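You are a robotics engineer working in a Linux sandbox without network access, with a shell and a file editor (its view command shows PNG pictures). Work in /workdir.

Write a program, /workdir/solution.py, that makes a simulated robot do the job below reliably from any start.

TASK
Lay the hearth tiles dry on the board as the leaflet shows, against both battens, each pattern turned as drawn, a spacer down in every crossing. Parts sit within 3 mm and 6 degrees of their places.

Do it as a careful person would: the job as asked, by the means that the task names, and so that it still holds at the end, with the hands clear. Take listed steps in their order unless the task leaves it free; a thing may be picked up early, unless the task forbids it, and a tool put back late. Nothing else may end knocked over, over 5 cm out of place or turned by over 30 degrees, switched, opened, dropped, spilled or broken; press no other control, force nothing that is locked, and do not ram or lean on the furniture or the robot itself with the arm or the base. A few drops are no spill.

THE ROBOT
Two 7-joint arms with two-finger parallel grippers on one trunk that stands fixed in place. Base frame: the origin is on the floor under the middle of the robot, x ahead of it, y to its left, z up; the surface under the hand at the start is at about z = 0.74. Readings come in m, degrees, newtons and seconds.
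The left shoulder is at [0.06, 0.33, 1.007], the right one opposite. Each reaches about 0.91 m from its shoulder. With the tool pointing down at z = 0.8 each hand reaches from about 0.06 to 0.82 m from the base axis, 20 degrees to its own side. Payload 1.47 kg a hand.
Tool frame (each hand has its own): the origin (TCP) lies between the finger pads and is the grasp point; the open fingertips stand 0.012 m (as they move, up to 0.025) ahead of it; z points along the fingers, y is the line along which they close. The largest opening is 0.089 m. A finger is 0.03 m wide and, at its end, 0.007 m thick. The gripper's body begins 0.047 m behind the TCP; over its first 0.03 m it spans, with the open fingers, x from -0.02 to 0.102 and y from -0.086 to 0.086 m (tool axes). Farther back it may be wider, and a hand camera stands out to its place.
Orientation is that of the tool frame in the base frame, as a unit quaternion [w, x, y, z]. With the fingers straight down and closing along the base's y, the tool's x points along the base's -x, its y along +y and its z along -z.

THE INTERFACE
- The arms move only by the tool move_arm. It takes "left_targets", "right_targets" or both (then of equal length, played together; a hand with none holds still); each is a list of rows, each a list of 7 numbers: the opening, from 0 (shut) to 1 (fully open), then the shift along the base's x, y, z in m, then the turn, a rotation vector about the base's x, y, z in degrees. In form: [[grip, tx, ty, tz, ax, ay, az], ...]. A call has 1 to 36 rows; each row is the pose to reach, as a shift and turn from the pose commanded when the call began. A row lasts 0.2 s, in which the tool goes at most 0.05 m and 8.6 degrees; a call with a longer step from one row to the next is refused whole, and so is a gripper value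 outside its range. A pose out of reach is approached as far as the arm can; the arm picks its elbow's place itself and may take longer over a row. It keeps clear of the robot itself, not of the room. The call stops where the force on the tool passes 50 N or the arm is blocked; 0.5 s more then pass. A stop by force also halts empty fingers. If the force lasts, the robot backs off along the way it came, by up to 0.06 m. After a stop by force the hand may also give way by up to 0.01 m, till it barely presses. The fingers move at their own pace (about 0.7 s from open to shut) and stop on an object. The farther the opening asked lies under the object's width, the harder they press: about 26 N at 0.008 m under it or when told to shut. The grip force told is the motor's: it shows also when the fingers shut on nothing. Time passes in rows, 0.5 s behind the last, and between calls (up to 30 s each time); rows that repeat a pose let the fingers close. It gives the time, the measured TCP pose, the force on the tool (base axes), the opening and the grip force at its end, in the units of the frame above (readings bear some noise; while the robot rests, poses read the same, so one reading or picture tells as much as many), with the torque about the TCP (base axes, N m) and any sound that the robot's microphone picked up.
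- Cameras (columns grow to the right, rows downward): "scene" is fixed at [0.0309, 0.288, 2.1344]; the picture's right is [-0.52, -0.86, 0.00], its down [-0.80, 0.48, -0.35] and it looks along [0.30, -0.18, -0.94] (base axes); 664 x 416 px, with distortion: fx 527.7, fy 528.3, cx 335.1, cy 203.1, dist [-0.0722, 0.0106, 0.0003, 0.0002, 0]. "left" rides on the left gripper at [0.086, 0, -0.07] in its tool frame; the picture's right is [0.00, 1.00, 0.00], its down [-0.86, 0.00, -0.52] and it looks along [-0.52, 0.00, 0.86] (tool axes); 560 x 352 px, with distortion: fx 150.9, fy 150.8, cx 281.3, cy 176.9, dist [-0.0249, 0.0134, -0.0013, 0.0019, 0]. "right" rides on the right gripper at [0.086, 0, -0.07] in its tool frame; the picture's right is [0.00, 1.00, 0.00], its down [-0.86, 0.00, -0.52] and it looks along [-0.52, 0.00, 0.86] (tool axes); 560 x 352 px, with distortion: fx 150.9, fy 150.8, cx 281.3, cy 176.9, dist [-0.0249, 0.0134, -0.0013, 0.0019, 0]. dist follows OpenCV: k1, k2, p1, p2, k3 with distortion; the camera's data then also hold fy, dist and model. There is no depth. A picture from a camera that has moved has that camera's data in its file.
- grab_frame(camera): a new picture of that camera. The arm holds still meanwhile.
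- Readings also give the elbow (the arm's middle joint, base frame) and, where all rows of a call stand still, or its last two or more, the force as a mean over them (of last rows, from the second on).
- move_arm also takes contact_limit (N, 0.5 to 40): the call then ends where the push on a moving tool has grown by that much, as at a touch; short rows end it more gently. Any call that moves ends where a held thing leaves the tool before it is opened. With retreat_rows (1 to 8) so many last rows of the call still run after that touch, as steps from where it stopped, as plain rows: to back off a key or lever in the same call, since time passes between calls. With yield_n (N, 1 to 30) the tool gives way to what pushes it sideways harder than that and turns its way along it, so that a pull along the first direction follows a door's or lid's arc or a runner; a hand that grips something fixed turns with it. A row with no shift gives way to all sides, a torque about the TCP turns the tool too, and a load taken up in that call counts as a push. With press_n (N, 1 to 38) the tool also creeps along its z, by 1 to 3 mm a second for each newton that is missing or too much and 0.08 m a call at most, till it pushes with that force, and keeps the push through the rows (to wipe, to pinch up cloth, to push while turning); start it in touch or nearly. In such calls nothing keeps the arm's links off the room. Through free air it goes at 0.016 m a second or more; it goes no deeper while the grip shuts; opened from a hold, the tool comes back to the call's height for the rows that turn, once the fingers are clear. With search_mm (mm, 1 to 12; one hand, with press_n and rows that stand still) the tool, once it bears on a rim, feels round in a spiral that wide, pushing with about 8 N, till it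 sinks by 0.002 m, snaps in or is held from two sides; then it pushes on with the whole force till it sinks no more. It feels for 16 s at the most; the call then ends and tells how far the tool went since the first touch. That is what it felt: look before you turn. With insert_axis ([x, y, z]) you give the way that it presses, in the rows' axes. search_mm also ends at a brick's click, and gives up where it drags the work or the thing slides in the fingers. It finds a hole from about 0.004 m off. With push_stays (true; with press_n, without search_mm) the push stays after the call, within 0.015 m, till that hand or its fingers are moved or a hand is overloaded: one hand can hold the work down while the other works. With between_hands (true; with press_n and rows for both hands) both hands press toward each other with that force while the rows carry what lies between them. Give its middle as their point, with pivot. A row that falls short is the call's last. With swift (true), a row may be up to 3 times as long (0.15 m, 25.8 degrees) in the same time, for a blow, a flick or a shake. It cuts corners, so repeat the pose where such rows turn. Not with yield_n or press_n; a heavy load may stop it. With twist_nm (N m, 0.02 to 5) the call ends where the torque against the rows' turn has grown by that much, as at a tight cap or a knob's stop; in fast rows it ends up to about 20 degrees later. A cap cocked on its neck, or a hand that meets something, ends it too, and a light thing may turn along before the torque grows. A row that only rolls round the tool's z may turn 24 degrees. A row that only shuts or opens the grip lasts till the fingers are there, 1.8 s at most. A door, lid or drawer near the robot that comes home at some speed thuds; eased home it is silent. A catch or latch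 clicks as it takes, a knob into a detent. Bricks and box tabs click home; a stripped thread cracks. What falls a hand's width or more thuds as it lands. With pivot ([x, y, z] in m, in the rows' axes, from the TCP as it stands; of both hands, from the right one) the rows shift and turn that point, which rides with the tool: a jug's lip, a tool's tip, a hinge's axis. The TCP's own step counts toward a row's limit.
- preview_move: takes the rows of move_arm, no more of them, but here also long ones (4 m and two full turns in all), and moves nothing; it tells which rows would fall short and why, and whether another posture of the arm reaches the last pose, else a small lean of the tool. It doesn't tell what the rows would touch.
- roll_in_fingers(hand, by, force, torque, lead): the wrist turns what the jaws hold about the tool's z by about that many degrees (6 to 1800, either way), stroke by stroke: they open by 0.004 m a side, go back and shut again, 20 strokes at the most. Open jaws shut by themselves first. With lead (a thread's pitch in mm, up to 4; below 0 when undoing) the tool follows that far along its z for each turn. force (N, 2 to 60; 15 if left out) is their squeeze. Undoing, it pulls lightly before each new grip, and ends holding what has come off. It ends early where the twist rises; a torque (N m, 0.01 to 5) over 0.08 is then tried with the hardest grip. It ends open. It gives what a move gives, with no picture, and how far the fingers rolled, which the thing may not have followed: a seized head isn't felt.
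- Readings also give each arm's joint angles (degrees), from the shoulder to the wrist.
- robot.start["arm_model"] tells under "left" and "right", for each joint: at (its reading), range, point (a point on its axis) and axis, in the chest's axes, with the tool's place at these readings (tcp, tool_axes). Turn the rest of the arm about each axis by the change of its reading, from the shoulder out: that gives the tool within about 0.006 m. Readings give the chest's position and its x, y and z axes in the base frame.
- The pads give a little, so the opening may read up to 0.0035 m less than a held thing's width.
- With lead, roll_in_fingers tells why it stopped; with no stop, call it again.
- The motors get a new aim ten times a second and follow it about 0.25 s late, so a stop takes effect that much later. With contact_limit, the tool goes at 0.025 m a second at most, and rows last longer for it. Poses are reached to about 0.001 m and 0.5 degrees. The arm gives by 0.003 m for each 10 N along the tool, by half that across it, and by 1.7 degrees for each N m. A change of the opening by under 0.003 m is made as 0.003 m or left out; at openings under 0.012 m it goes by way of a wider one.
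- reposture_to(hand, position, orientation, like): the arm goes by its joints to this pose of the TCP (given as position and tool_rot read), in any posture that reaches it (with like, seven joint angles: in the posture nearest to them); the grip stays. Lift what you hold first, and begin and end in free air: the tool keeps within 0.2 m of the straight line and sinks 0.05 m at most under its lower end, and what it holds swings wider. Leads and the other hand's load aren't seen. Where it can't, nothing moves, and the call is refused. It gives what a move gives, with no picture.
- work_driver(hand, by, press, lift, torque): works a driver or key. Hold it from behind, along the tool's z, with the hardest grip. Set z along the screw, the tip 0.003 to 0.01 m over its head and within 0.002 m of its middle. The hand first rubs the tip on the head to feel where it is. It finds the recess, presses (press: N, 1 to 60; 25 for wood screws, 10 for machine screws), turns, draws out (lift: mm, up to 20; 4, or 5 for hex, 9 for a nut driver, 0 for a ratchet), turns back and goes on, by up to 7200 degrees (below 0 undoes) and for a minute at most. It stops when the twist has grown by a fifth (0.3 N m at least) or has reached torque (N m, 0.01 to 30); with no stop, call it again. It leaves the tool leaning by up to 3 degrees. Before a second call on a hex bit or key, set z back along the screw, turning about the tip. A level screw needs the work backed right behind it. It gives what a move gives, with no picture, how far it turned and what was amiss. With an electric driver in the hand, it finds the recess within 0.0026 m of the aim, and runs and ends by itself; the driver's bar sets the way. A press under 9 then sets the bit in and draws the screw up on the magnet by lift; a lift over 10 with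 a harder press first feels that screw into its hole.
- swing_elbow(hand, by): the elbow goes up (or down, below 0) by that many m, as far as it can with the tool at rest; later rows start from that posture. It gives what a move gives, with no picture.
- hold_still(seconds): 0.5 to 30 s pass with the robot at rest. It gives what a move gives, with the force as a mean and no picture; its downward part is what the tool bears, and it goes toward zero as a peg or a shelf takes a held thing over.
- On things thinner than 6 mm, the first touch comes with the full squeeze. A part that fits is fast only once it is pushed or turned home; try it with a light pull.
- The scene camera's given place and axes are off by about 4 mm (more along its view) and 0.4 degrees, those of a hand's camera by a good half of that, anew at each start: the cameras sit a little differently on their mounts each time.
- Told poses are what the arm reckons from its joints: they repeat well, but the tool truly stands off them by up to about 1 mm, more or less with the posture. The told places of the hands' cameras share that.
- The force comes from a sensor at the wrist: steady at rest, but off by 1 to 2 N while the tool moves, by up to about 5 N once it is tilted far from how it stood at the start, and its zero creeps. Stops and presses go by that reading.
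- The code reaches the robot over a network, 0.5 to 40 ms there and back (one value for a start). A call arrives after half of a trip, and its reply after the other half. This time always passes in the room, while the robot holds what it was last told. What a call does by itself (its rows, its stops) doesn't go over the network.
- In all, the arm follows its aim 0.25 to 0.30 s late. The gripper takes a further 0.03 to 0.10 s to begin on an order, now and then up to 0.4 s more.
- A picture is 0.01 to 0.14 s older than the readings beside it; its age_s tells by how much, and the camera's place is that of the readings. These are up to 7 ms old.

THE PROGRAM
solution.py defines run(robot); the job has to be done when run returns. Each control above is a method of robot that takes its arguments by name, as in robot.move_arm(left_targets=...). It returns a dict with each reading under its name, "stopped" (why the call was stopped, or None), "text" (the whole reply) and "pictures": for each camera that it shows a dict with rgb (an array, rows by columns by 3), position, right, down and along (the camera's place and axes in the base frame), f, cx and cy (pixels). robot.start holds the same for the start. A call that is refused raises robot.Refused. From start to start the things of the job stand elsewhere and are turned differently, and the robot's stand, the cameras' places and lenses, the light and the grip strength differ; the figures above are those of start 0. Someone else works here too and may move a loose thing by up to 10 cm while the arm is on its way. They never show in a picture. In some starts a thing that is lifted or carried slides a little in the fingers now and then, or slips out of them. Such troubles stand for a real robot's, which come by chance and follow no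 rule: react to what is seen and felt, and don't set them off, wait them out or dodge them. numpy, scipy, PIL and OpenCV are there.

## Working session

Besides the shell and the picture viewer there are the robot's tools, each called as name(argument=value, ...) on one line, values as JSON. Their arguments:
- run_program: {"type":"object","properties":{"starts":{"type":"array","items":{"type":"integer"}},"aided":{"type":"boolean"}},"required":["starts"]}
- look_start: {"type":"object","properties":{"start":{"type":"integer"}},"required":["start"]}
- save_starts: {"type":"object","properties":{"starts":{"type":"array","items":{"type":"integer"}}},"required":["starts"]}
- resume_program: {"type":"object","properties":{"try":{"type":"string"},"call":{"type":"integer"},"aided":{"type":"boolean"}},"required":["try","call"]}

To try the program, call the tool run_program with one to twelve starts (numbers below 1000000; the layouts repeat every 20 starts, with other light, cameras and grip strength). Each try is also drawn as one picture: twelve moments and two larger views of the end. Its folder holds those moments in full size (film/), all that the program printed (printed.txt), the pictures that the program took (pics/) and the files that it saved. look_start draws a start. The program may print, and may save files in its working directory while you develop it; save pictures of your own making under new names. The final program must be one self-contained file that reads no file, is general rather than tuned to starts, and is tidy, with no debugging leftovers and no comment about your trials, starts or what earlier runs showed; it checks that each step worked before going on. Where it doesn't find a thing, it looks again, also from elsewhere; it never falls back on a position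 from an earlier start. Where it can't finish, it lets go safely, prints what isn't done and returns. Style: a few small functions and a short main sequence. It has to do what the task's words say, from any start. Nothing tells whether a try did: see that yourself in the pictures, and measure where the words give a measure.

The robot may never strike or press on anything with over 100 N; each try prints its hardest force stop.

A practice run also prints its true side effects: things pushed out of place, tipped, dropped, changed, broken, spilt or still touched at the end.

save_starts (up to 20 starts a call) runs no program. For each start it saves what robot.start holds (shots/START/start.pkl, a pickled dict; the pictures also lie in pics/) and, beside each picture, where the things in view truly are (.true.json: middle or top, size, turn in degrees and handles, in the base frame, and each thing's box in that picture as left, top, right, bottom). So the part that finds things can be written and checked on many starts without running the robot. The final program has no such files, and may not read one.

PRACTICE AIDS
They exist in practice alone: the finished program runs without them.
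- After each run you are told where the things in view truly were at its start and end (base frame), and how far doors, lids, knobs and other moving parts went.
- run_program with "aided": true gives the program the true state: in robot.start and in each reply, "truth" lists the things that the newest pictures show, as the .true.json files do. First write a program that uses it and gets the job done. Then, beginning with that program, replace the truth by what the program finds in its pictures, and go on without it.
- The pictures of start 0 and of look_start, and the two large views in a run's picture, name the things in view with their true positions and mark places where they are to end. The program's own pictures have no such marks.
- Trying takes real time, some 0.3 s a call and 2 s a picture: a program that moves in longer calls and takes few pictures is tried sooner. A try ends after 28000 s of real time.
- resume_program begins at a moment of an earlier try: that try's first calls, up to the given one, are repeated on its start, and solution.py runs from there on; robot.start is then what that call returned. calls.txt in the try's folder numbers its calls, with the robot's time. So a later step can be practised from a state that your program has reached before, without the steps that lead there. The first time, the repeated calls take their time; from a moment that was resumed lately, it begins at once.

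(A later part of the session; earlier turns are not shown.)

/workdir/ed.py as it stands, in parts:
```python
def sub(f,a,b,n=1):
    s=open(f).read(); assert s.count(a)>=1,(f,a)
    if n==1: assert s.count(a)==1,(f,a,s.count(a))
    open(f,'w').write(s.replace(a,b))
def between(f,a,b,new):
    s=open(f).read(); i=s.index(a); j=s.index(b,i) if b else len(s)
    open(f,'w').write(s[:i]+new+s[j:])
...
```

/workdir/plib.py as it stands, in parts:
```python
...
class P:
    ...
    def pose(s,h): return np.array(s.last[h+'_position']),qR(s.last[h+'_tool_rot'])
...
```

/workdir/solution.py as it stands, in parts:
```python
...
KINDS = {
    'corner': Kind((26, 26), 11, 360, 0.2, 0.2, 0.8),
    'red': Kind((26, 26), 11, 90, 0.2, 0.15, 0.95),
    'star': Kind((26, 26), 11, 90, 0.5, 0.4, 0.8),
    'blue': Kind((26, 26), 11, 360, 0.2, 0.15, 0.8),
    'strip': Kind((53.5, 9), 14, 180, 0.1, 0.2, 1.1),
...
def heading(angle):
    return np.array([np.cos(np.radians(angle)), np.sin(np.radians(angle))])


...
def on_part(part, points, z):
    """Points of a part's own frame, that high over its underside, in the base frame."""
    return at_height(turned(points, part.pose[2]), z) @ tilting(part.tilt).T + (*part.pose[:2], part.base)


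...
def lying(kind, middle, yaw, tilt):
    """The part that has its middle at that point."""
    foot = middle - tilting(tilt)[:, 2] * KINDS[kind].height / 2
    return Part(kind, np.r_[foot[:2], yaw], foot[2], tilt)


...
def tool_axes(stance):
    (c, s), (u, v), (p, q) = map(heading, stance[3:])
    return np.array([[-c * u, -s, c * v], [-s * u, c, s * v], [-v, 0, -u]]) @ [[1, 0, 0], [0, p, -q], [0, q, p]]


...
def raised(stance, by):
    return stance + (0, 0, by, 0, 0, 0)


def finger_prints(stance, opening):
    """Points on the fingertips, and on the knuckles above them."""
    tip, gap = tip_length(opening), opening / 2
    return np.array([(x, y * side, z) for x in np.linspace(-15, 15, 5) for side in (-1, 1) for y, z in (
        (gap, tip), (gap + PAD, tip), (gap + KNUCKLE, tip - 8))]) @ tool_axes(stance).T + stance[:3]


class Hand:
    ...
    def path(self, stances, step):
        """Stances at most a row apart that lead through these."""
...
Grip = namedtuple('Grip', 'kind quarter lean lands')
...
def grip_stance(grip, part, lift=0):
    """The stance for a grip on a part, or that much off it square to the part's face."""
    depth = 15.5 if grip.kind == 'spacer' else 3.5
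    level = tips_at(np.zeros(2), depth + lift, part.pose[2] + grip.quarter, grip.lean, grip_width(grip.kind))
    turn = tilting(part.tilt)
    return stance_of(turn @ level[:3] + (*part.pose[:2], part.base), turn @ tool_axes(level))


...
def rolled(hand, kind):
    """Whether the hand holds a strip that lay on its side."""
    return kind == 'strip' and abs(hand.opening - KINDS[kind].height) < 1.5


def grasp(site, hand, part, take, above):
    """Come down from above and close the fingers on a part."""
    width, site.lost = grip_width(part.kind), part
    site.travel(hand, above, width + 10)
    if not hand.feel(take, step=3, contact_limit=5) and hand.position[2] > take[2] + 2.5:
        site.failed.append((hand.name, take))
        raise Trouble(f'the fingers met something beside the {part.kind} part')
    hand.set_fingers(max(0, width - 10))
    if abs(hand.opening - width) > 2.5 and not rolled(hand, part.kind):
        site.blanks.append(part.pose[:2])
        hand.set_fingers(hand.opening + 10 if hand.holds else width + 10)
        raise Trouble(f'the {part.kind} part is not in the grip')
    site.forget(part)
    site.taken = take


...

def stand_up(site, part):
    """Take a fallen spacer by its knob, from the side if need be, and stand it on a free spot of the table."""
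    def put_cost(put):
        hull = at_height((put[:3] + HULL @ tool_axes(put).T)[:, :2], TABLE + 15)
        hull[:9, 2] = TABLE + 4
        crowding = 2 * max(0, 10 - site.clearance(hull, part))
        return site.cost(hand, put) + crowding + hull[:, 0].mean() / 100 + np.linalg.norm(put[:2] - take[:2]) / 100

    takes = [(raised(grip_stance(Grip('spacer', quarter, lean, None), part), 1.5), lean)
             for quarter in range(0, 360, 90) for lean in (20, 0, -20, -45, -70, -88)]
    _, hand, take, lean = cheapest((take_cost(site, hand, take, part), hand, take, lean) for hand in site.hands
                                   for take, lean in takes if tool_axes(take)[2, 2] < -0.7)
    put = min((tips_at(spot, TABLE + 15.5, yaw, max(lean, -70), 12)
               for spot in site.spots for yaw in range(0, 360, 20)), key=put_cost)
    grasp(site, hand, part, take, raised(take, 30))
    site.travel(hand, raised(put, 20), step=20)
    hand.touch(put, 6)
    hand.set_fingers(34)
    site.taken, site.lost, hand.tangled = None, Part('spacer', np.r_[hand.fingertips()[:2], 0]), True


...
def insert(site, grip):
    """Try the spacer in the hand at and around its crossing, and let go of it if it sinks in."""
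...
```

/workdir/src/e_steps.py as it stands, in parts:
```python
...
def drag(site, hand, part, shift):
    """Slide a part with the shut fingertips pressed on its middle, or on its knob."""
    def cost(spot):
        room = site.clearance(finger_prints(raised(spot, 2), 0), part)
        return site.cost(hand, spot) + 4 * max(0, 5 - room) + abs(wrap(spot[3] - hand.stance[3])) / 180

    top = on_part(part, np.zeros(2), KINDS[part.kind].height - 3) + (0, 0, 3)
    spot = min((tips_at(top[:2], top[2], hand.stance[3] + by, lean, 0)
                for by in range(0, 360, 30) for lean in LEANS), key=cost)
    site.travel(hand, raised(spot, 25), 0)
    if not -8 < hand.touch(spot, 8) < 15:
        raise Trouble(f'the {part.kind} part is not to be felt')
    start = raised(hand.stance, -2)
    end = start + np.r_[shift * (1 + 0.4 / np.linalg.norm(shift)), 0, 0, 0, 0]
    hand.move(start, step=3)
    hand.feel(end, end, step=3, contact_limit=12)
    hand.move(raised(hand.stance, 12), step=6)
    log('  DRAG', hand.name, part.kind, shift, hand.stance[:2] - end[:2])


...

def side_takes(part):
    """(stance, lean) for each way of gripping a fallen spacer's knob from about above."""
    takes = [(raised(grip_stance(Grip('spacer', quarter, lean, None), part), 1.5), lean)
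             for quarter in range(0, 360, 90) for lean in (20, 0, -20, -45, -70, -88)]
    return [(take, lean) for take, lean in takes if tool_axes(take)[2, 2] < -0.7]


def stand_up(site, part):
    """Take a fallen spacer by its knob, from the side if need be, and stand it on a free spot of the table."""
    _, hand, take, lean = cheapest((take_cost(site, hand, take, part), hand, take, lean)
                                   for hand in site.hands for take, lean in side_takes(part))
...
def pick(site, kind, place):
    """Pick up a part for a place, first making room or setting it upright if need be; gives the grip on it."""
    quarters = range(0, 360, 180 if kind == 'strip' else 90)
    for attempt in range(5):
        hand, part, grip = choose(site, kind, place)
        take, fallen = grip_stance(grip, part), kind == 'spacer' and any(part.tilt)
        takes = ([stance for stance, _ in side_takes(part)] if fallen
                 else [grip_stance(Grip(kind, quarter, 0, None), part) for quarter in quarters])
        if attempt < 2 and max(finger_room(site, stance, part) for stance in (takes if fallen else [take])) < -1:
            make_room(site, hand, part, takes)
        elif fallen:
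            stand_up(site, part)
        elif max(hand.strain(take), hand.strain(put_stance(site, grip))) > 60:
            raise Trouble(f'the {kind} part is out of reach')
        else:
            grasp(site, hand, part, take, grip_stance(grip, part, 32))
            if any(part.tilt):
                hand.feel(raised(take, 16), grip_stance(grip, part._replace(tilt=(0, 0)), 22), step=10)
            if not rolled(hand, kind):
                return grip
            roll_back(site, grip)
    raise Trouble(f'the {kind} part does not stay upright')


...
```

```bash
cd /workdir && cat src/b_vision.py; cat src/x_hard.py; cat build.sh; cat final.py; cat lint.py
```

```text
# ---------------------------------------------------------------- pictures

class View:
    """A hand camera's picture; mount is the camera's shift and turn from its told place."""

    def __init__(self, picture, mount, rise=0.0):
        self.picture, self.rise = picture, rise
        self.rgb = picture['rgb'].astype('f4')
        self.focal = np.array([picture['f'], picture.get('fy', picture['f'])])
        self.centre = np.array([picture['cx'], picture['cy']])
        logs = np.log(cv2.GaussianBlur(self.rgb, (0, 0), 0.6) + 6)
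        tones = np.dstack([-np.diff(logs), logs.mean(2)])
        wood = np.median(tones[305:345, 200:360], (0, 1)) + WOOD_OVER_WHITE
        alike = np.linalg.norm((tones - wood)[..., :2], axis=-1) < 0.1
        self.tones = tones - (np.median(tones[alike], 0) if alike.any() else wood.astype('f4'))
        self.remount(mount)

    def remount(self, mount):
        told = np.array([self.picture[name] for name in ('right', 'down', 'along')], float)
        self.eye = 1000 * np.array(self.picture['position']) - (0, 0, self.rise) + mount[:3] @ told
        self.axes = Rotation.from_rotvec(mount[3:], degrees=True).as_matrix() @ told

    def pixels(self, points):
        """Where points show, and whether they do so clear of the gripper."""
        ray = (points - self.eye) @ self.axes.T
        x, y = np.moveaxis(ray[..., :2] / np.maximum(ray[..., 2:], 1), -1, 0)
        k1, k2, p1, p2, k3 = self.picture['dist']
        r2 = np.minimum(x * x + y * y, 6)
        bulge = 1 + r2 * (k1 + r2 * (k2 + r2 * k3))
        bent = np.stack([x * bulge + 2 * p1 * x * y + p2 * (r2 + 2 * x * x),
                         y * bulge + 2 * p2 * x * y + p1 * (r2 + 2 * y * y)], -1) * self.focal
        uv, size = bent + self.centre, np.array(self.rgb.shape[1::-1])
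        clear = bent[..., 1] < 9 + 0.8 * np.maximum(0, abs(bent[..., 0]) - 85)
        return uv.clip(0, size), clear & ((uv > 1) & (uv < size - 2)).all(-1) & (r2 < 6)

    def sample(self, image, points):
        uv, seen = self.pixels(points)
        return cv2.remap(image, uv.astype('f4'), None, cv2.INTER_LINEAR), seen

    def on_plane(self, uv, z):
        """The points at height z that these pixels show."""
        flat = cv2.undistortPointsIter(((uv - self.centre) / self.focal)[:, None], np.eye(3),
                                       np.array(self.picture['dist'], float), None, None,
                                       (cv2.TERM_CRITERIA_COUNT, 20, 0))[:, 0]
        ray = at_height(flat, 1.0) @ self.axes
        return self.eye[:2] + ray[:, :2] * ((z - self.eye[2]) / ray[:, 2])[:, None]


class Plan:
    """What some views show at height z, as seen from straight above."""

    def __init__(self, views, low, high, z, step=2.0):
        self.step = step
        self.xy = mesh(np.arange(low[0], high[0], step), np.arange(low[1], high[1], step))
        points = at_height(self.xy, z)
        total, weights = 0, 0
        for view in views:
            tones, seen = view.sample(view.tones, points)
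            weight = seen * (200 / np.linalg.norm(points - view.eye, axis=-1)) ** 12
            total, weights = total + tones * weight[..., None], weights + weight
        self.seen = weights > 0
        self.tones = (total / np.maximum(weights, 1e-30)[..., None]).astype('f4')

    def misfit(self, tones, mask, shade):
        """For each place, 1 less its correlation with a drawing; shade weighs the brightness."""
        def correlate(image, kernel):
            return cv2.filter2D(image, -1, kernel.astype('f4'), borderType=cv2.BORDER_CONSTANT)
        scale = np.array([1, 1, shade], 'f4')
        image, tones = self.tones * scale, tones * scale * mask[..., None]
        tones[mask, 2] -= tones[mask, 2].mean()
        power = correlate((image ** 2).sum(2), mask) - correlate(image[..., 2], mask) ** 2 / mask.sum()
        shared = sum(correlate(image[..., i], tones[..., i]) for i in range(3))
        own = (tones ** 2).sum()
        return 1 - shared / np.sqrt(own * np.maximum(power, 0.4 * own))

    def matches(self, draw, radius, yaws, shade, worst):
        """(misfit, pose) of the places where draw(points) fits, best first."""
        span = np.arange(-(radius // self.step), radius // self.step + 1) * self.step
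        misfits = np.array([self.misfit(*draw(turned(mesh(span, span), -yaw)), shade) for yaw in yaws])
        best = misfits.min(0)
        peaks = (best == ndimage.minimum_filter(best, 9)) & (best < worst)
        found = [(best[i, j], np.r_[self.xy[i, j], yaws[misfits[:, i, j].argmin()]])
                 for i, j in np.argwhere(peaks)]
        return sorted(found, key=lambda match: match[0])


def draw_part(kind, points, ground=WOOD):
    """A part's tones over its ground's at points of its own frame, and the mask of it with a rim."""
    x, y = np.moveaxis(points, -1, 0)
    radius, ring = np.hypot(x, y), np.hypot(x - 26, y)
    ray = abs(wrap(np.degrees(np.arctan2(y, x)), 45))
    layers = {
        'corner': [(True, RED), (y > x, BLACK), (abs(y - x) < 2.8, BEIGE)],
        'red': [(True, RED)],
        'star': [(True, BEIGE), (radius < 22 / (1 + ray / 15.6), BLACK)],
        'blue': [(True, BLUE), (ring < 23, BEIGE), (ring < 13.5, RED), (ring < 5.5, BEIGE)],
        'strip': [(True, BLACK)],
        'spacer': [(True, DARK_GREEN), (outside(KNOB, points) <= 0, GREEN)],
    }[kind]
    gap = radius - 10.5 if kind == 'spacer' else outside(KINDS[kind].half, points)
    tones = np.zeros(x.shape + (3,))
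    for region, tone in layers:
        tones[region & (gap <= 0)] = np.subtract(tone, ground)
    return tones, gap < (7 if ground == WOOD else 2.5)


def detail(tones, step, grain=0.6):
    """The lines and edges in tones that are sampled at that step, without the broad shading."""
    tones = tones.astype('f4')
    return cv2.GaussianBlur(tones, (0, 0), grain / step) - cv2.GaussianBlur(tones, (0, 0), (grain + 2.9) / step)


def draw_detail(kind, points, step, grain=0.6, joints=()):
    """The detail of a part and its mask; joints are the headings of its sides that have a dark joint."""
    tones, mask = draw_part(kind, points, GREY)
    for side in joints:
        tones[points @ heading(side) > KINDS[kind].half[side // 90 % 2]] = np.subtract(SHADOW, GREY)
    return detail(tones, step, grain), mask


def detail_matches(plan, kind, yaws, grain=0.6, joints=()):
    """(misfit, pose) of the places where a plan shows the detail of a part, best first."""
    plan.tones = detail(plan.tones, plan.step, grain)
    return plan.matches(lambda points: draw_detail(kind, points, plan.step, grain, joints),
                        np.hypot(*KINDS[kind].half) + 8, yaws, 1, 0.8)


def draw_crossing(points, step):
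    """The detail of the dark joints between four tiles, and its mask."""
    across, along = abs(points).min(-1), abs(points).max(-1)
    joints = ((JOINT / 2 - across) / step + 0.5).clip(0, 1)
    return detail(joints[..., None] * (0, 0, -1), step), (across < 5) & (along < 22)


def foreign(tones):
    """Whether tones are neither the table's wood nor the battens' pine."""
    chroma = tones[..., :2]
    return (np.linalg.norm(chroma, axis=-1) > 0.14) & (np.linalg.norm(chroma - PINE, axis=-1) > 0.14)


def board_marks(tones):
    """Tones reduced to what shows the board, bare or tiled: the battens' pine, and all that is no wood."""
    pine = (tones[..., :2] @ PINE / np.dot(PINE, PINE)).clip(0, 1) * ~foreign(tones)
    return np.dstack([0.4 * pine, 0 * pine, foreign(tones)]).astype('f4')


def draw_board(points):
    """The board's marks at points about its middle, and the mask of it with a rim of table."""
    gap = outside(BOARD_HALF, points)
    x, y = np.moveaxis(points + BOARD_MIDDLE, -1, 0)
    slab = (gap <= 0) & (x > 0) & (y < 0)
    return np.dstack([0.4 * (gap <= 0) * ~slab, 0 * gap, slab]), gap < 14


def face_misfit(views, kind, step, grain):
    """A function that tells how badly the views show the lines and colours of a part's upper face, 0 at best."""
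    grid = mesh(*(np.arange(-half - 9, half + 9.1, step) for half in KINDS[kind].half))
    lines, mask = draw_detail(kind, grid, step, grain)
    lines, inner = lines[mask], outside(KINDS[kind].half, grid) < -2.5
    colours, own = draw_part(kind, grid)[0][inner], (lines ** 2).sum()
    keenness = (4, 4, 0.7) if kind == 'strip' else (1, 1, 0.5)  # only its tint tells a strip from a shadow

    def misfit(part):
        points, likeness, discord = on_part(part, grid, KINDS[kind].height), [], []
        for view in views:
            tones, seen = view.sample(view.tones, points)
            shown = detail(tones, step, grain)[mask] * seen[mask, None]
            likeness.append((shown * lines).sum() / np.sqrt(own * max((shown ** 2).sum(), 0.4 * own)))
            off = np.linalg.norm((cv2.blur(tones, (3, 3))[inner] - colours) * keenness, axis=1)
            discord.append(np.interp(off, (0.25, 0.5), (0, 1)).mean())
        return 1 - np.mean(likeness) + min(discord)  # glare spoils the colours in some views
    return misfit


def best_near(misfit, changed, size, stride):
    """The best fitting changed(by), with by of that size sought from 0 on in steps of stride at first."""
    options = {'initial_simplex': stride * np.eye(size + 1, size, -1), 'xatol': 0.1, 'fatol': 1e-3, 'maxfev': 60 * size}
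    best = optimize.minimize(lambda by: misfit(changed(by)), np.zeros(size), method='Nelder-Mead', options=options)
    return changed(best.x)


def face_lies(views, kind, middle, blocks):
    """(misfit, part) for the parts of a kind that rest on the blocks near middle; the last view is from above."""
    def moved(part, by):
        return resting(kind, part.pose + by * (1, 1, 60 / shape.half[0]), blocks)

    coarse, fine = face_misfit(views, kind, 1.5, 1.5), face_misfit(views, kind, 0.8, 0.6)
    shape, hints, lies = KINDS[kind], [], []
    for base in (TABLE, SLAB, SLAB + 11):
        plan = Plan(views[-1:], middle - 140, middle + 140, base + shape.height, 1.5)
        matches = detail_matches(plan, kind, np.arange(0, shape.symmetry, 3 if kind == 'strip' else 5), 1.5)
        hints += [resting(kind, pose, blocks) for _, pose in matches if np.linalg.norm(pose[:2] - middle) < 90]
    hints.sort(key=coarse)
    while hints and len(lies) < 5:
        part = min((moved(hints[0], np.array([x, y, 0])) for x in range(-6, 7, 3) for y in range(-6, 7, 3)), key=coarse)
        for misfit, stride in ((coarse, 2), (fine, 0.8)):
            part = best_near(misfit, lambda by: moved(part, by), 3, stride)
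        lies.append((fine(part), part))
        hints = [hint for hint in hints[1:] if np.linalg.norm(hint.pose[:2] - part.pose[:2]) > 6]
    return sorted(lies, key=lambda lie: lie[0])


def lying(kind, middle, yaw, tilt):
    """The part that has its middle at that point."""
    foot = middle - tilting(tilt)[:, 2] * KINDS[kind].height / 2
    return Part(kind, np.r_[foot[:2], yaw], foot[2], tilt)


def middle_of(part):
    return on_part(part, np.zeros(2), KINDS[part.kind].height / 2)


def spacer_pieces():
    """The corners of a spacer's knob, disc and two blades."""
    square, ring = mesh((-1, 1), (-1, 1)).reshape(-1, 2), 11 * heading(np.arange(0, 360, 22.5)).T
    return [np.r_[at_height(outline, low), at_height(outline, high)] for outline, low, high in (
        (square * KNOB, 11, 26), (ring, 8.6, 11), (square * (11, 1), 0, 8.6), (square * (1, 11), 0, 8.6))]


def silhouette(view, spacers, corner, size):
    """Where these spacers show in a part of a view that is enlarged threefold."""
    canvas = np.zeros(size[::-1], 'u1')
    for part in spacers:
        for piece in SPACER_PIECES:
            uv = view.pixels(on_part(part, piece[:, :2], piece[:, 2]))[0]
            cv2.fillConvexPoly(canvas, cv2.convexHull((16 * (3 * (uv - corner) + 1)).astype('i4')), 1, shift=4)
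    return canvas


def greenness(view, known):
    """How green a view's pixels are, from 0 to 1; 0.5 where a known spacer hides what lies behind."""
    green = ((view.tones[..., 1] - view.tones[..., 0] - 0.3) / 0.5).clip(0, 1)
    hidden = cv2.dilate(silhouette(view, known, 0, 3 * np.array(green.shape[::-1]))[1::3, 1::3], np.ones((5, 5)))
    return np.where(hidden & (green > 0), 0.5, green).astype('f4'), hidden


def spacer_lies(views, middle, known):
    """(misfit, part) for a spacer near middle that is none of the known ones, however it lies."""
    greens = [greenness(view, known) for view in views]
    flat = mesh(*(np.arange(value - 90, value + 90, 2) for value in middle))
    grid = np.concatenate([at_height(flat, z) for z in np.arange(TABLE + 4, TABLE + 44, 2)])
    shared = sum(np.multiply(*view.sample(green * (1 - 0.5 * hidden), grid))
                 for view, (green, hidden) in zip(views, greens))
    shared = ndimage.gaussian_filter(shared.reshape(-1, *flat.shape[:2]) ** 2, 2.5)
    centre, windows = grid.reshape(-1, 3)[shared.argmax()], []
    for view, (green, hidden) in zip(views, greens):
        corner = (view.pixels(centre)[0].astype(int) - 25).clip(0, np.array(green.shape[::-1]) - 50)
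        window = np.s_[corner[1]:corner[1] + 50, corner[0]:corner[0] + 50]
        windows.append((view, corner, *(cv2.resize(image[window], None, fx=3, fy=3) for image in (green, 1 - hidden))))

    def misfit(part):
        likeness = 0
        for view, corner, green, free in windows:
            shape = silhouette(view, [part], corner, (150, 150))
            likeness += 2 * (shape * green * free).sum() / ((shape * free).sum() + (green * free).sum() + 300)
        return 1 - likeness / len(windows)

    def improved(part, stride):
        return best_near(misfit, lambda by: lying('spacer', middle_of(part) + by[:3], part.pose[2] + 7 * by[5],
                                                  part.tilt + 7 * by[3:5]), 6, stride)

    lies = [lying('spacer', centre, yaw, (tilt, 0.0)) for yaw, tilt in ((0, 0.0), (30, 0.0), (60, 0.0), (0, 179.0))]
    lies += [lying('spacer', centre, way, 108 * heading(way)) for way in range(0, 360, 30)]
    lies = [improved(improved(part, 3), 1.5) for part in sorted(lies, key=misfit)[:6]]
    return sorted(((misfit(part), part) for part in lies), key=lambda lie: lie[0])


SPACER_PIECES = spacer_pieces()


# ---------------------------------------------------------------- edges

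Trace = namedtuple('Trace', 'outline uv weights seen')


def edge(start, end, z, pitch):
    """Rows (x, y, z, normal x, normal y) along an edge; the normal points to its right."""
    start, end = np.array(start, float), np.array(end, float)
    length = np.linalg.norm(end - start)
    count = max(1, round(length / pitch))
    points = start + np.outer((np.arange(count) + 0.5) / count, end - start)
    return np.c_[at_height(points, z), np.tile(turned((end - start) / length, -90), (count, 1))]


def box_outline(half, pose, base, top, eye):
    """A box's outline as seen from eye: the foot of a side that faces it, else that side's top."""
    rows = []
    for quarter in range(4):
        out, across = half[quarter % 2], half[1 - quarter % 2]
        ends = turned([(out, 1 - across), (out, across - 1)], 90 * quarter)
        facing = to_local(pose, eye[:2]) @ heading(90 * quarter) > out
        rows.append(edge(*ends, base if facing else top, min(across / 1.5, 7)))
    return np.vstack(rows)


def board_outline():
    (left, near), (right, far) = BOARD_MIDDLE - BOARD_HALF, BOARD_MIDDLE + BOARD_HALF
    return np.vstack([edge((3, near), (right - 3, near), SLAB, 8),
                      edge((right, near + 3), (right, -3), SLAB, 8),
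                      edge((right - 3, far), (left + 3, far), BATTEN, 8),
                      edge((left, far - 3), (left, near + 3), BATTEN, 8)])


def edge_profiles(view, outline, pose, span):
    """The strength of the picture's edges across each row of an outline, at the offsets in span."""
    points, normals = to_world(pose, outline[:, :2]), turned(outline[:, 3:], pose[2])
    grid = (points[:, None, None] + normals[:, None, None] * span[:, None, None]
            + turned(normals, 90)[:, None, None] * np.linspace(-2.5, 2.5, 5)[:, None])
    grid = at_height(grid, outline[:, 2, None, None]).reshape(len(outline), -1, 3)
    colours, seen = view.sample(view.rgb, grid)
    colours = colours.reshape(len(outline), len(span), -1, 3).mean(2)
    slope = ndimage.gaussian_filter1d(colours, 0.5 / (span[1] - span[0]), axis=1, order=1)
    return np.linalg.norm(slope, axis=-1), seen.all(1)


def lever(outline):
    """How far each row of an outline moves across itself for each unit of (x, y, yaw)."""
    arm = turned(outline[:, :2], 90) * np.pi / 180
    return np.c_[outline[:, 3:], (arm * outline[:, 3:]).sum(1)]


def snap(view, outline, pose, shift, turn):
    """The pose within that shift and turn at which an outline lies on the strongest edges."""
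    arms = lever(outline)
    reach = np.max(shift) + turn * abs(arms[:, 2]).max() + 1
    span = np.arange(-reach, reach, 0.25)
    strength, seen = edge_profiles(view, outline, pose, span)
    strength = np.sqrt(strength)
    shifts = [np.arange(-most, most + 0.1, 0.5) for most in np.broadcast_to(shift, 2)]
    tries = np.stack(np.meshgrid(*shifts, np.linspace(-turn, turn, 21)), -1).reshape(-1, 3)
    score = -1e-3 * np.linalg.norm(tries, axis=1)
    for arm, row in zip(arms[seen], strength[seen]):
        score += np.interp(tries @ arm, span, row)
    return compose(pose, tries[score.argmax()])


def trace(view, outline, pose, reach):
    """The pixel of the edge within reach of each row of an outline; its weight is 0 if none."""
    span = np.arange(-reach, reach + 0.1, 0.15)
    strength, seen = edge_profiles(view, outline, pose, span)
    peak = (strength * np.exp(-(span / reach) ** 2)).argmax(1).clip(2, len(span) - 3)
    window = peak[:, None] + np.arange(-2, 3)
    curve = np.polyfit(span[:5] - span[2], np.take_along_axis(strength, window, 1).T, 2)
    vertex = -curve[1] / np.minimum(2 * curve[0], -1e-6)
    found = seen & (abs(vertex) < 0.6) & (curve[2] > 0.25)
    offset = np.where(found, span[peak] + vertex, 0)[:, None]
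    points = at_height(to_world(pose, outline[:, :2] + outline[:, 3:] * offset), outline[:, 2])
    uv = view.pixels(points)[0]
    aside = view.pixels(points + at_height(turned(outline[:, 3:], pose[2]), 0.0))[0]
    return Trace(outline, uv, found * np.minimum(np.linalg.norm(aside - uv, axis=1), 1.0), seen)


def gaps(view, traced, pose, swell=0.0):
    """How far the traced edges lie off the outline at this pose, weighted."""
    rows = traced.outline
    points = to_local(pose, view.on_plane(traced.uv, rows[:, 2]))
    return (((points - rows[:, :2]) * rows[:, 3:]).sum(1) - swell) * traced.weights


def support(traced, errors):
    """The share of an outline's visible rows that have an edge where they should."""
    return ((traced.weights > 0) & (abs(errors) < 0.5)).sum() / max(traced.seen.sum(), 8)


def fit(view, outline, pose, shift, turn):
    """The pose near this one at which an outline shows, and its support."""
    pose = snap(view, outline, pose, shift, turn)
    traced = trace(view, outline, pose, 2.4)
    best = optimize.least_squares(
        lambda d: np.r_[gaps(view, traced, pose + d[:3], d[3]), d * [0.1, 0.1, 0.1, 1.0]],
        np.zeros(4), loss='soft_l1', f_scale=0.2)
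    return pose + best.x[:3], support(traced, best.fun[:-4])


def slab_shows(view, rows, board):
    """Whether each open side of the slab that is in view has grey within and wood without."""
    points = to_world(board, rows[:, None, :2] + rows[:, None, 3:] * np.array([[-4], [4]]))
    points = at_height(points, SLAB)
    tones, seen = view.sample(view.tones, points)
    steps = (tones[:, 0, :2] - tones[:, 1, :2]) @ GREY[:2] / np.dot(GREY[:2], GREY[:2])
    sharp = seen.all(1) & (np.linalg.norm(np.diff(view.pixels(points)[0], axis=1)[:, 0], axis=1) > 3)
    sides = [steps[sharp & (rows[:, 3:] @ heading(angle) > 0.5)] for angle in (0, 270)]
    return all(np.median(side) > 0.2 for side in sides if len(side) > 5)


def calibrate(views, poses):
    """The camera's mount at which its views agree best on a rosette tile seen at these poses, and what gap is left."""
    def errors(guess):
        for view in views:
            view.remount(guess[:6])
        return [gaps(view, traced, np.r_[guess[6:], pose[2]]) for view, traced, pose in zip(views, traces, poses)]

    poses = [compose(pose, (26, 0, 0)) for pose in poses]
    traces = [trace(view, ROSETTE, fit(view, ROSETTE, pose, 3, 0)[0], 2.4) for view, pose in zip(views, poses)]
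    guess = optimize.least_squares(lambda g: np.concatenate(errors(g) + [g[:3] / 10, g[3:6]]),
                                   np.r_[np.zeros(6), poses[0][:2]], loss='soft_l1', f_scale=0.3).x
    log('  residuals', [round(float(np.sqrt((e ** 2).mean())), 2) for e in errors(guess)])
    return guess[:6], max(np.median(abs(error)) for error in errors(guess))


BOARD_OUTLINE = board_outline()
ROSETTE = np.array([(*radius * heading(way), TABLE + 11, *heading(way))
                    for radius, count in ((13.5, 9), (23, 15)) for way in np.linspace(105, 255, count)])

RNG = np.random.default_rng(); _carry = carry; _insert = insert; DROPPED = set(); BACK = set()
def carry(site, grip, goal):
    hand = site.hand
    if grip.kind != 'spacer' or len(site.laid) in DROPPED or np.linalg.norm(hand.stance[:2] - site.taken[:2]) > 25:
        return _carry(site, grip, goal)
    DROPPED.add(len(site.laid))
    end = hand.path([goal], 40)[-1]; start = hand.stance
    for _ in range(20):
        mid = np.r_[start[:2] + RNG.uniform(0.1, 1.0) * (end - start)[:2] + RNG.uniform(-15, 15, 2), 0, end[3] + RNG.uniform(-50, 50), end[4:]]
        mid[2] = grip_stance(grip, Part(grip.kind, np.zeros(3), SEAT + 34))[2]
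        if site.cost(hand, mid) < 20: break
    _carry(site, grip, mid)
    hand.set_fingers(26); hand.move(raised(hand.stance, 25)); hand.set_fingers(2)
    log('  DROPPED at', to_local(site.board, mid[:2]))
    raise Trouble('dropped')
def insert(site, grip):
    if len(site.laid) in (10, 17) and len(site.laid) in DROPPED and len(site.laid) not in BACK:
        BACK.add(len(site.laid))
        _carry(site, grip, raised(put_stance(site, grip), 14)); log('  FORCED BACK')
        return False
    return _insert(site, grip)
cat src/a_head.py src/b_vision.py src/c_hand.py src/d_job.py src/e_steps.py src/z_debug.py $1 > solution.py
"""Concatenate the sources without the debugging lines."""
import re
out=[]
for f in 'a_head b_vision c_hand d_job e_steps'.split():
    for l in open(f'src/{f}.py').read().split('\n')[:-1]:
        s=l.strip()
        if re.match(r'(log\(|record\(|MISFIT|debug_|if .*: log\(|for view in views: record)',s): continue
        out.append(l)
s='\n'.join(out)+'\n'
assert not re.search(r'\blog\(\'|record\(|MISFIT|debug|true_error|true_near',s)
open('solution.py','w').write(s)
import ast,re,sys
src=open('solution.py').read(); t=ast.parse(src)
names=[n.id for n in ast.walk(t) if isinstance(n,ast.Name) and isinstance(n.ctx,ast.Load)]+[n.attr for n in ast.walk(t) if isinstance(n,ast.Attribute) and isinstance(n.ctx,ast.Load)]
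for n in ast.walk(t):
    if isinstance(n,(ast.FunctionDef,ast.ClassDef)) and n.name not in names and not n.name.startswith('__') and n.name!='run': print('unused def',n.name)
    if isinstance(n,(ast.Import,ast.ImportFrom)):
        for a in n.names:
            if (a.asname or a.name) not in names: print('unused import',a.name)
    if isinstance(n,ast.Attribute) and isinstance(n.ctx,ast.Store) and n.attr not in names: print('unused attr',n.attr)
    if isinstance(n,ast.FunctionDef):
        loads={m.id for m in ast.walk(n) if isinstance(m,ast.Name) and isinstance(m.ctx,ast.Load)}
        for m in ast.walk(n):
            if isinstance(m,ast.Name) and isinstance(m.ctx,ast.Store) and m.id not in loads and m.id!='_': print('unused local',n.name,m.id)
            if isinstance(m,ast.arg) and m.arg not in loads and m.arg!='self': print('unused arg',n.name,m.arg)
        if n.end_lineno-n.lineno>28: print('long',n.name,n.end_lineno-n.lineno)
for n in t.body:
    if isinstance(n,ast.Assign):
        for m in ast.walk(n):
            if isinstance(m,ast.Name) and isinstance(m.ctx,ast.Store) and m.id not in names: print('unused const',m.id)
for i,l in enumerate(src.split('\n')):
    if len(l)>120: print('wide',i+1)
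if re.search(r'\n\n\n\n',src): print('blank lines')
```

```bash
cd /workdir && ls runs | tail -12 && tail -30 runs/058*85/printed.txt | cut -c1-220; cat src/z_debug.py
```

```text
050_start90
051_start90
052_start90
053_start90
054_start90
055_start90
056_start90
057_start90
058_start85
058_start88
058_start90
058_start93
Traceback (most recent call last):
  File "solution.py", line 1673, in run
    _run(Spy(robot))
    ~~~~^^^^^^^^^^^^
  File "solution.py", line 1598, in run
    lay_all(site)
    ~~~~~~~^^^^^^
  File "solution.py", line 1570, in lay_all
    lay(site, kind, place)
    ~~~^^^^^^^^^^^^^^^^^^^
  File "solution.py", line 1565, in lay
    persist(lambda: step(site, kind, place), 10, lambda: regroup(site))
    ~~~~~~~^^^^^^^^^^^^^^^^^^^^^^^^^^^^^^^^^^^^^^^^^^^^^^^^^^^^^^^^^^^^
  File "solution.py", line 1533, in persist
    return step()
  File "solution.py", line 1565, in <lambda>
    persist(lambda: step(site, kind, place), 10, lambda: regroup(site))
                    ~~~~^^^^^^^^^^^^^^^^^^^
  File "solution.py", line 1472, in set_spacer
    if not insert(site, pick(site, kind, place)):
                        ~~~~^^^^^^^^^^^^^^^^^^^
  File "solution.py", line 1263, in pick
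    if attempt < 2 and max(finger_room(site, stance, part) for stance in (takes if fallen else [take])) < -1:
                       ~~~^^^^^^^^^^^^^^^^^^^^^^^^^^^^^^^^^^^^^^^^^^^^^^^^^^^^^^^^^^^^^^^^^^^^^^^^^^^^^
ValueError: max() iterable argument is empty


import sys
np.set_printoptions(precision=2, suppress=True, linewidth=200)
COUNT = [0]
def log(*a):
    print(f'[{COUNT[0]}]', *[f'{x:.2f}' if isinstance(x, (float, np.floating)) else x for x in a], file=open('log.txt', 'a'))
MISFIT = [0]; SLIPPED = [False]
TALL = [None]
def debug_keep(tall): TALL[0] = tall
def debug_survey(site, plan):
    tall = TALL[0]
    img = np.clip(128 + plan.tones[..., [0, 2, 1]] * [200, 110, -200], 0, 255).astype('u1')
    img[tall] //= 2
    img = np.ascontiguousarray(img)
    for part in site.loose:
        pts = (to_world(part.pose, np.array(KINDS[part.kind].half) * [[1, 1], [1, -1], [-1, -1], [-1, 1]]) - FIELD[0]) / plan.step
        cv2.polylines(img, [pts[:, ::-1].astype('i4')], True, (255, 255, 0))
    for pose, half, top in site.fixtures:
        cv2.polylines(img, [((to_world(pose, half * [[1, 1], [1, -1], [-1, -1], [-1, 1]]) - FIELD[0]) / plan.step)[:, ::-1].astype('i4')], True, (255, 0, 0))
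    cv2.imwrite(f'survey{COUNT[0]}.png', img[::-1, ::-1, ::-1])
    log('survey', site.board, {k: sum(p.kind == k for p in site.loose) for k in KINDS}, [(np.round(p[:2] - h - to_world(site.board, BOARD_MIDDLE)), 2 * h) for p, h, t in site.fixtures])
def debug_end(site):
    for y in (-50, 50):
        record(site, site.look(site.hand, to_world(site.board, BOARD_MIDDLE + (0, y)), site.board[2] + 90, 930), 'end', None, None, None)
def debug_view(hand, label):
    hand.view(); log('  pic', label)
RECORDS = []; LAST = [None]
def record(site, view, label, kind, pose, place):
    import pickle
    h = site.hand
    pic = {k: v for k, v in view.picture.items()}; pic['rgb'] = cv2.imencode('.png', pic['rgb'])[1]
    RECORDS.append(dict(call=COUNT[0], label=label, kind=kind, pose=None if pose is None else np.array(pose), place=None if place is None else np.array(place), board=site.board.copy(), mount=h.mount.copy(), rise=h.rise, hand=h.name,
        joints=list(h.joints), stance=h.stance, position=h.position.copy(), opening=h.opening, hands={k.name: (k.mount, k.rise, k.board) for k in site.hands}, vacant=list(site.spots), picture=pic, truth=LAST[0], laid=[tuple(p) for p in site.laid], loose=[tuple(p) for p in site.loose]))
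KEY = {'red': 'plain', 'corner': 'black and', 'spacer': 'spacer', 'blue': 'blue', 'star': 'star', 'strip': 'strip'}
def true_near(spot, kind):
    T = [t for t in LAST[0] or [] if KEY[kind] in t['name'] and np.linalg.norm(np.array(t['centre'][:2]) * 1000 - spot) < 60]
    return [([round(1000 * c) for c in t['centre']], t['yaw'], t.get('tilt')) for t in T]
def true_error(site, kind, place):
    T = LAST[0] or []
    B = [t for t in T if 'board' in t['name']]
    if not B: return ''
    mid = np.array(B[0]['centre'][:2]) * 1000
    E = [place[:2] - (turned(np.array(t['centre'][:2]) * 1000 - mid, -site.board[2]) + BOARD_MIDDLE) for t in T if t is not B[0]]
    e = min(E, key=np.linalg.norm, default=np.array([99, 99]))
    return f'true {e.round(1)}' if np.linalg.norm(e) < 20 else ''
def dump():
    import pickle
    for i in range(0, len(RECORDS), 80): pickle.dump(RECORDS[i:i + 80], open(f'records{i:04d}.pkl', 'wb'))
class Spy:
    def __init__(s, robot): s.r = robot; s.start = robot.start; s.Refused = robot.Refused
    def __getattr__(s, name):
        f = getattr(s.r, name)
        def g(**kw):
            COUNT[0] += 1
            r = f(**kw)
            if name == 'grab_frame': LAST[0] = r.get('truth')
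            if r.get('stopped') and not kw.get('contact_limit'): log('STOP', r['stopped'][:110])
            if r.get('stopped') and 'changed by as much' not in str(r['stopped']) and kw.get('contact_limit'): log('STOP', r['stopped'])
            if r.get('stopped') and 'left the tool' in str(r['stopped']): SLIPPED[0] = True
            if 'sound' in r['text'] or 'heard' in r['text']: log('SOUND', [l for l in r['text'].split('\n') if 'sound' in l or 'heard' in l])
            return r
        return g
_run = run
def run(robot):
    try:
        _run(Spy(robot))
    finally:
        dump()

DROPS = False
```

```bash
cd /workdir && grep -v "CHECK\|LAID\|SEATED\|insert 0\|survey\|gauge\|  board \|choice\|crossing\|residuals\|find_board" runs/058*93/printed.txt | cut -c1-200 | tail -60; cat t26.py
```

```text
import sys
from vw import *
ims=[]
run=int(sys.argv[1])
for s in sys.argv[2:]:
    R=rec(run,int(s))
    E=[r for r in R if r['label']=='end']
    a,b=[boardview(r,step=0.6) for r in E]; a=np.where(a.any(2,keepdims=True),a,b); cv2.putText(a,s,(4,18),0,0.7,(255,255,255),2)
    ims+=[a]
save('x',grid(ims,4))
```

```bash
cd /workdir && grep -v "CHECK\|LAID\|SEATED\|insert 0\|survey\|gauge\|  board \|crossing\|residuals\|find_board" runs/058*85/log.txt | cut -c1-200 | tail -14; echo; grep -v "CHECK\|LAID\|SEATED\|insert 0\|survey\|gauge\|  board \|choice\|crossing\|residuals\|find_board" runs/058*93/log.txt | cut -c1-200 | tail -48; python t26.py 58 88 90 93
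```

```text
[502] red [ 136.4 -136.4    0. ]
[506]   choice left 8.77 [709.68 124.69 766.8  -90.65  -0.    -0.  ] 16.80
[531] corner [ 191.6 -136.4  180. ]
[533]   choice right 5.39 [ 580.72 -315.28  766.8    82.69   -0.     -0.  ] 16.80
[562]   DRAG right corner [1.4 0.4] [ 0.37 -0.37]
[564] spacer [  53.6 -108.8    0. ]
[566]   choice right 2.94 [253.06  37.05 781.     6.86  -0.    -0.  ] 48.15
[574]   DROPPED at [ -15.16 -254.91]
[574] TROUBLE dropped
[582]   lies [(0.08, [312.0, -2.0, 749.0], 324, 97)] []
[582]   choice right 64.03 [284.06  -6.11 745.83 105.15  43.83  99.7 ] -58.71
[587]   DRAG right spacer [16.  0.] [-10.9   -0.18]
[594]   lies [(0.07, [316.0, -1.0, 749.0], 234, 97)] []
[594]   choice right 64.22 [ 288.18   -5.13  745.63  -73.69  -44.79 -100.58] -58.42

[861]   lies [(0.07, [467.0, 92.0, 776.0], 42, 1)] []
[926]   OPEN star [-0.  0.] 
[928]   OPEN blue [1.31 2.3 ] 
[933]   DRAG left blue [ 2.3 -1.3] [-0.06 -0.23]
[935]   OPEN corner [-0.5 -1.9] 
[940]   DRAG left corner [-1.9 -0. ] [0.21 0.16]
[942]   OPEN red [ 0.7 -0.7] 
[947]   DRAG left red [-0.7 -0.7] [0.16 0.3 ]
[954]   lies [(0.06, [466.0, 90.0, 776.0], 43, 1)] []
[971] spacer [ 108.8 -108.8    0. ]
[983]   DROPPED at [  94.26 -285.63]
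[983] TROUBLE dropped
[986]   UNFOLD right [-123.2, 70.4, 132.3, 141.6, -44.5, 97.7, -90.8]
[991]   lies [(0.1, [308.0, 82.0, 750.0], 222, 96)] []
[998]   DRAG left spacer [16.  0.] [0.28 0.26]
[1005]   lies [(0.07, [317.0, 82.0, 749.0], -85, 253)] []
[1005]   STAND UP left [317.19 104.34 770.25 -87.84  19.39   3.27] -88 2.50 [253.98  52.75 775.5   60.   -70.     0.  ] 24.83 115.02 [ 310.03  -76.24 -147.02]
[1012]   stood 2.90 12.00 [144.6, -72.2, -133.4, 122.5, -159.5, -39.4, 41.2]
[1014]   UNFOLD left [106.1, 11.3, -132.0, 121.0, -170.8, -67.0, 29.6]
[1021]   lies [(0.08, [244.0, 38.0, 752.0], 61, 1)] []
[1037]   insert 3 (0, 0.7) 0.00
[1043] spacer [ 164.  -108.8    0. ]
[1054]   DROPPED at [  58.86 -250.13]
[1054] TROUBLE dropped
[1059]   UNFOLD left [-106.8, 87.9, 132.7, 139.5, -53.6, 114.2, -78.3]
[1062]   lies [(0.08, [372.0, 25.0, 749.0], 1, 109)] []
[1068]   lies [(0.09, [372.0, 24.0, 749.0], 4, 108)] []
[1069]   UNFOLD left [-101.5, 93.1, 134.1, 138.8, -55.6, 119.9, -74.4]
[1075]   DRAG right spacer [-15.45   4.14] [-0.26 -0.16]
[1082]   lies [(0.1, [364.0, 24.0, 750.0], 60, 98)] []
[1087]   DRAG right spacer [ 4.14 15.45] [-0.16 -0.6 ]
[1094]   lies [(0.1, [358.0, 23.0, 749.0], 26, 108)] []
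[1094]   STAND UP right [367.27   2.26 770.25 115.36  19.58   0.76] -88 -6.82 [ 382.16 -161.6   775.5   280.    -70.      0.  ] 18.31 107.60 [ 362.47  -60.18 -147.02]
[1100]   stood 1.80 12.00 [-34.1, 60.5, 22.5, 115.5, -131.4, -57.8, 18.0]
[1102]   UNFOLD right [-55.2, -8.4, 33.0, 120.6, -175.3, -66.8, 35.7]
[1109]   lies [(0.09, [377.0, -144.0, 752.0], 5, 3)] []
[1113]   FORCED BACK
[1119]   OPEN blue [-1.1  0.5] 
[1124]   DRAG right blue [0.5 1.1] [ 0.18 -0.23]
[1126]   OPEN star [0.1 1.1] 
[1131]   DRAG right star [ 1.1 -0.1] [-0.24  0.21]
[1133]   OPEN red [-1.1 -0.1] 
[1138]   DRAG right red [-0.1  1.1] [ 0.03 -0.31]
[1140]   OPEN corner [ 1.3  -0.71] 
[1145]   DRAG right corner [-0.7 -1.3] [0.16 0.3 ]
[1152]   lies [(0.08, [377.0, -144.0, 752.0], 5, 1)] []
[1168] strip [  53.5 -171.6    0. ]
[1195] strip [ 162.  -171.6    0. ]
```

```bash
cd /workdir && cat src/x_drop.py; cat ed.py
```

```text
_carry = carry; RNG = np.random.default_rng(); DROPPED = set(); KINDS_TO_DROP = ('corner', 'red', 'star', 'blue', 'strip')
def carry(site, grip, goal):
    hand = site.hand
    if len(site.laid) in DROPPED or grip.kind not in KINDS_TO_DROP:
        return _carry(site, grip, goal)
    DROPPED.add(len(site.laid))
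    start = hand.stance
    end = hand.path([goal], 40)[-1]
    rim = mesh(*(np.linspace(-h, h, 5) for h in KINDS[grip.kind].half)).reshape(-1, 2)
    hard = RNG.random() < 0.85
    for _ in range(12):
        mid = start + RNG.uniform(0.1, 1) * (end - start) + np.r_[RNG.uniform(-12, 12, 2), 0, 0, 0, 0]
        pts = to_world(np.r_[mid[:2], mid[3] - grip.quarter], rim)
        hs = [sum(site.clearance(np.array([[*p, z]]), None) <= 0 for z in (745, 756, 761)) for p in pts]
        if (np.ptp(hs) > 0) == hard and site.cost(hand, mid) < 20: break
    tallest = SEAT + 26 if any(part.kind == 'spacer' for part in site.laid) else TABLE + 26
    mid[2] = grip_stance(grip, Part(grip.kind, np.zeros(3), tallest + 8))[2]
    _carry(site, grip, mid)
    hand.set_fingers(grip_width(grip.kind) + 10); hand.set_fingers(max(0, grip_width(grip.kind) - 10))
    if hand.holds:
        hand.set_fingers(grip_width(grip.kind) + 10)
    log('  DROPPED at', mid[:2], to_local(site.board, mid[:2]))
    hand.position = hand.position + np.r_[25 * (end - start)[:2] / np.linalg.norm((end - start)[:2]), 0]
    raise Trouble('dropped')
def sub(f,a,b,n=1):
    s=open(f).read(); assert s.count(a)>=1,(f,a)
    if n==1: assert s.count(a)==1,(f,a,s.count(a))
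    open(f,'w').write(s.replace(a,b))
def between(f,a,b,new):
    s=open(f).read(); i=s.index(a); j=s.index(b,i) if b else len(s)
    open(f,'w').write(s[:i]+new+s[j:])
A,B,C,D,E='src/a_head.py','src/b_vision.py','src/c_hand.py','src/d_job.py','src/e_steps.py'
```

View /workdir/view/x.png

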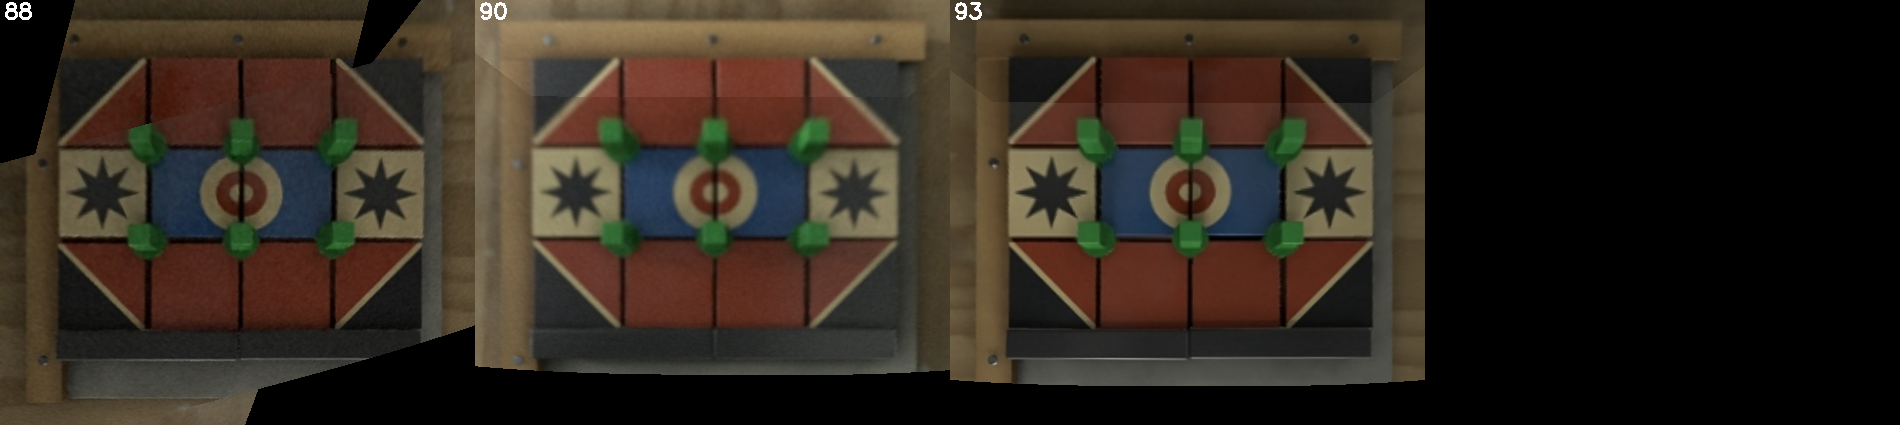

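```bash
cd /workdir && cat > /tmp/e1.py <<'EOF'
from ed import *
between(E,'def side_takes(part):','def stand_up(','''def side_takes(part):
    """(stance, lean) for the most upright ways of gripping a fallen spacer's knob with the fingers closing level."""
    level = part._replace(pose=np.r_[part.pose[:2], np.degrees(np.arctan2(part.tilt[1], part.tilt[0]))])
    takes = sorted(((raised(grip_stance(Grip('spacer', quarter, lean, None), level), 1.5), lean)
                    for quarter in (90, 270) for lean in (20, 0, -20, -45, -70, -88)),
                   key=lambda way: tool_axes(way[0])[2, 2])
    return [(take, lean) for take, lean in takes if tool_axes(take)[2, 2] < -0.7] or takes[:1]


''')
sub(E,'''    if abs(hand.opening - width) > 2.5 and not rolled(hand, part.kind):
''','''    slack = 6 if has_fallen(part) else 2.5  # a knob that lies on its edge is taken across its corners
    if abs(hand.opening - width) > slack and not rolled(hand, part.kind):
''')
sub(E,'''def grasp(site, hand, part, take, above):''','''def has_fallen(part):
    return part.kind == 'spacer' and any(part.tilt)


def grasp(site, hand, part, take, above):''')
sub(E,'''take, fallen = grip_stance(grip, part), kind == 'spacer' and any(part.tilt)''','''take, fallen = grip_stance(grip, part), has_fallen(part)''')
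sub(E,'''    top = on_part(part, np.zeros(2), KINDS[part.kind].height - 3) + (0, 0, 3)
''','''    upside_down = np.hypot(*part.tilt) > 135
    top = on_part(part, np.zeros(2), 3 if upside_down else KINDS[part.kind].height - 3) + (0, 0, 3)
''')
EOF
python /tmp/e1.py 2>&1 || PYTHONPATH=. python /tmp/e1.py; sh build.sh; cat > /tmp/t.py <<'EOF'
import sys; sys.path.insert(0,'/workdir')
from solution import *
for tilt in (10,30,60,74,90,97,108,125,134,150,179,253):
    rows=[]
    for way in range(0,360,17):
        for yaw in range(0,90,9):
            p=lying('spacer',np.array([400,0,749.]),yaw,tilt*heading(way))
            T=side_takes(p)
            rows.append((len(T),max(abs(tool_axes(t)[2,1]) for t,_ in T),min(tool_axes(t)[2,2] for t,_ in T),max(finger_prints(t,22)[:,2].min() for t,_ in T)))
    r=np.array(rows); print(tilt,r.min(0),r.max(0),[l for _,l in T])
EOF
python /tmp/t.py
```

```text
10 [  7.     0.    -0.98 754.94] [  7.     0.    -0.98 754.94] [0, -20, 20, 0, 20, -20, -45]
30 [  6.     0.    -0.98 756.66] [  6.     0.    -0.98 756.66] [-20, 20, -45, 0, 0, -70]
60 [  5.     0.    -0.98 755.33] [  5.     0.    -0.98 755.33] [-70, -45, -88, -20, 20]
74 [  3.    0.   -1.  753.8] [  3.    0.   -1.  753.8] [-70, -88, -45]
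90 [  3.     0.    -1.   750.53] [  3.     0.    -1.   750.53] [-88, -70, -45]
97 [  2.     0.    -0.99 746.93] [  2.     0.    -0.99 746.93] [-88, -70]
108 [  2.     0.    -0.94 741.41] [  2.     0.    -0.94 741.41] [-88, -70]
125 [  1.    0.   -0.8 733.6] [  1.    0.   -0.8 733.6] [-88]
134 [  1.     0.    -0.69 730.02] [  1.     0.    -0.69 730.02] [-88]
150 [  1.     0.    -0.47 724.96] [  1.     0.    -0.47 724.96] [-88]
179 [  1.     0.     0.02 720.86] [  1.     0.     0.02 720.86] [-88]
253 [  2.     0.    -0.95 741.9 ] [  2.     0.    -0.95 741.9 ] [-88, -70]/workdir/solution.py:541: RuntimeWarning: invalid value encountered in arcsin
  angles = np.arctan2(-axes[1, 0], -axes[0, 0]), np.arcsin(-axes[2, 0]), np.arctan2(-axes[2, 1], -axes[2, 2])
```

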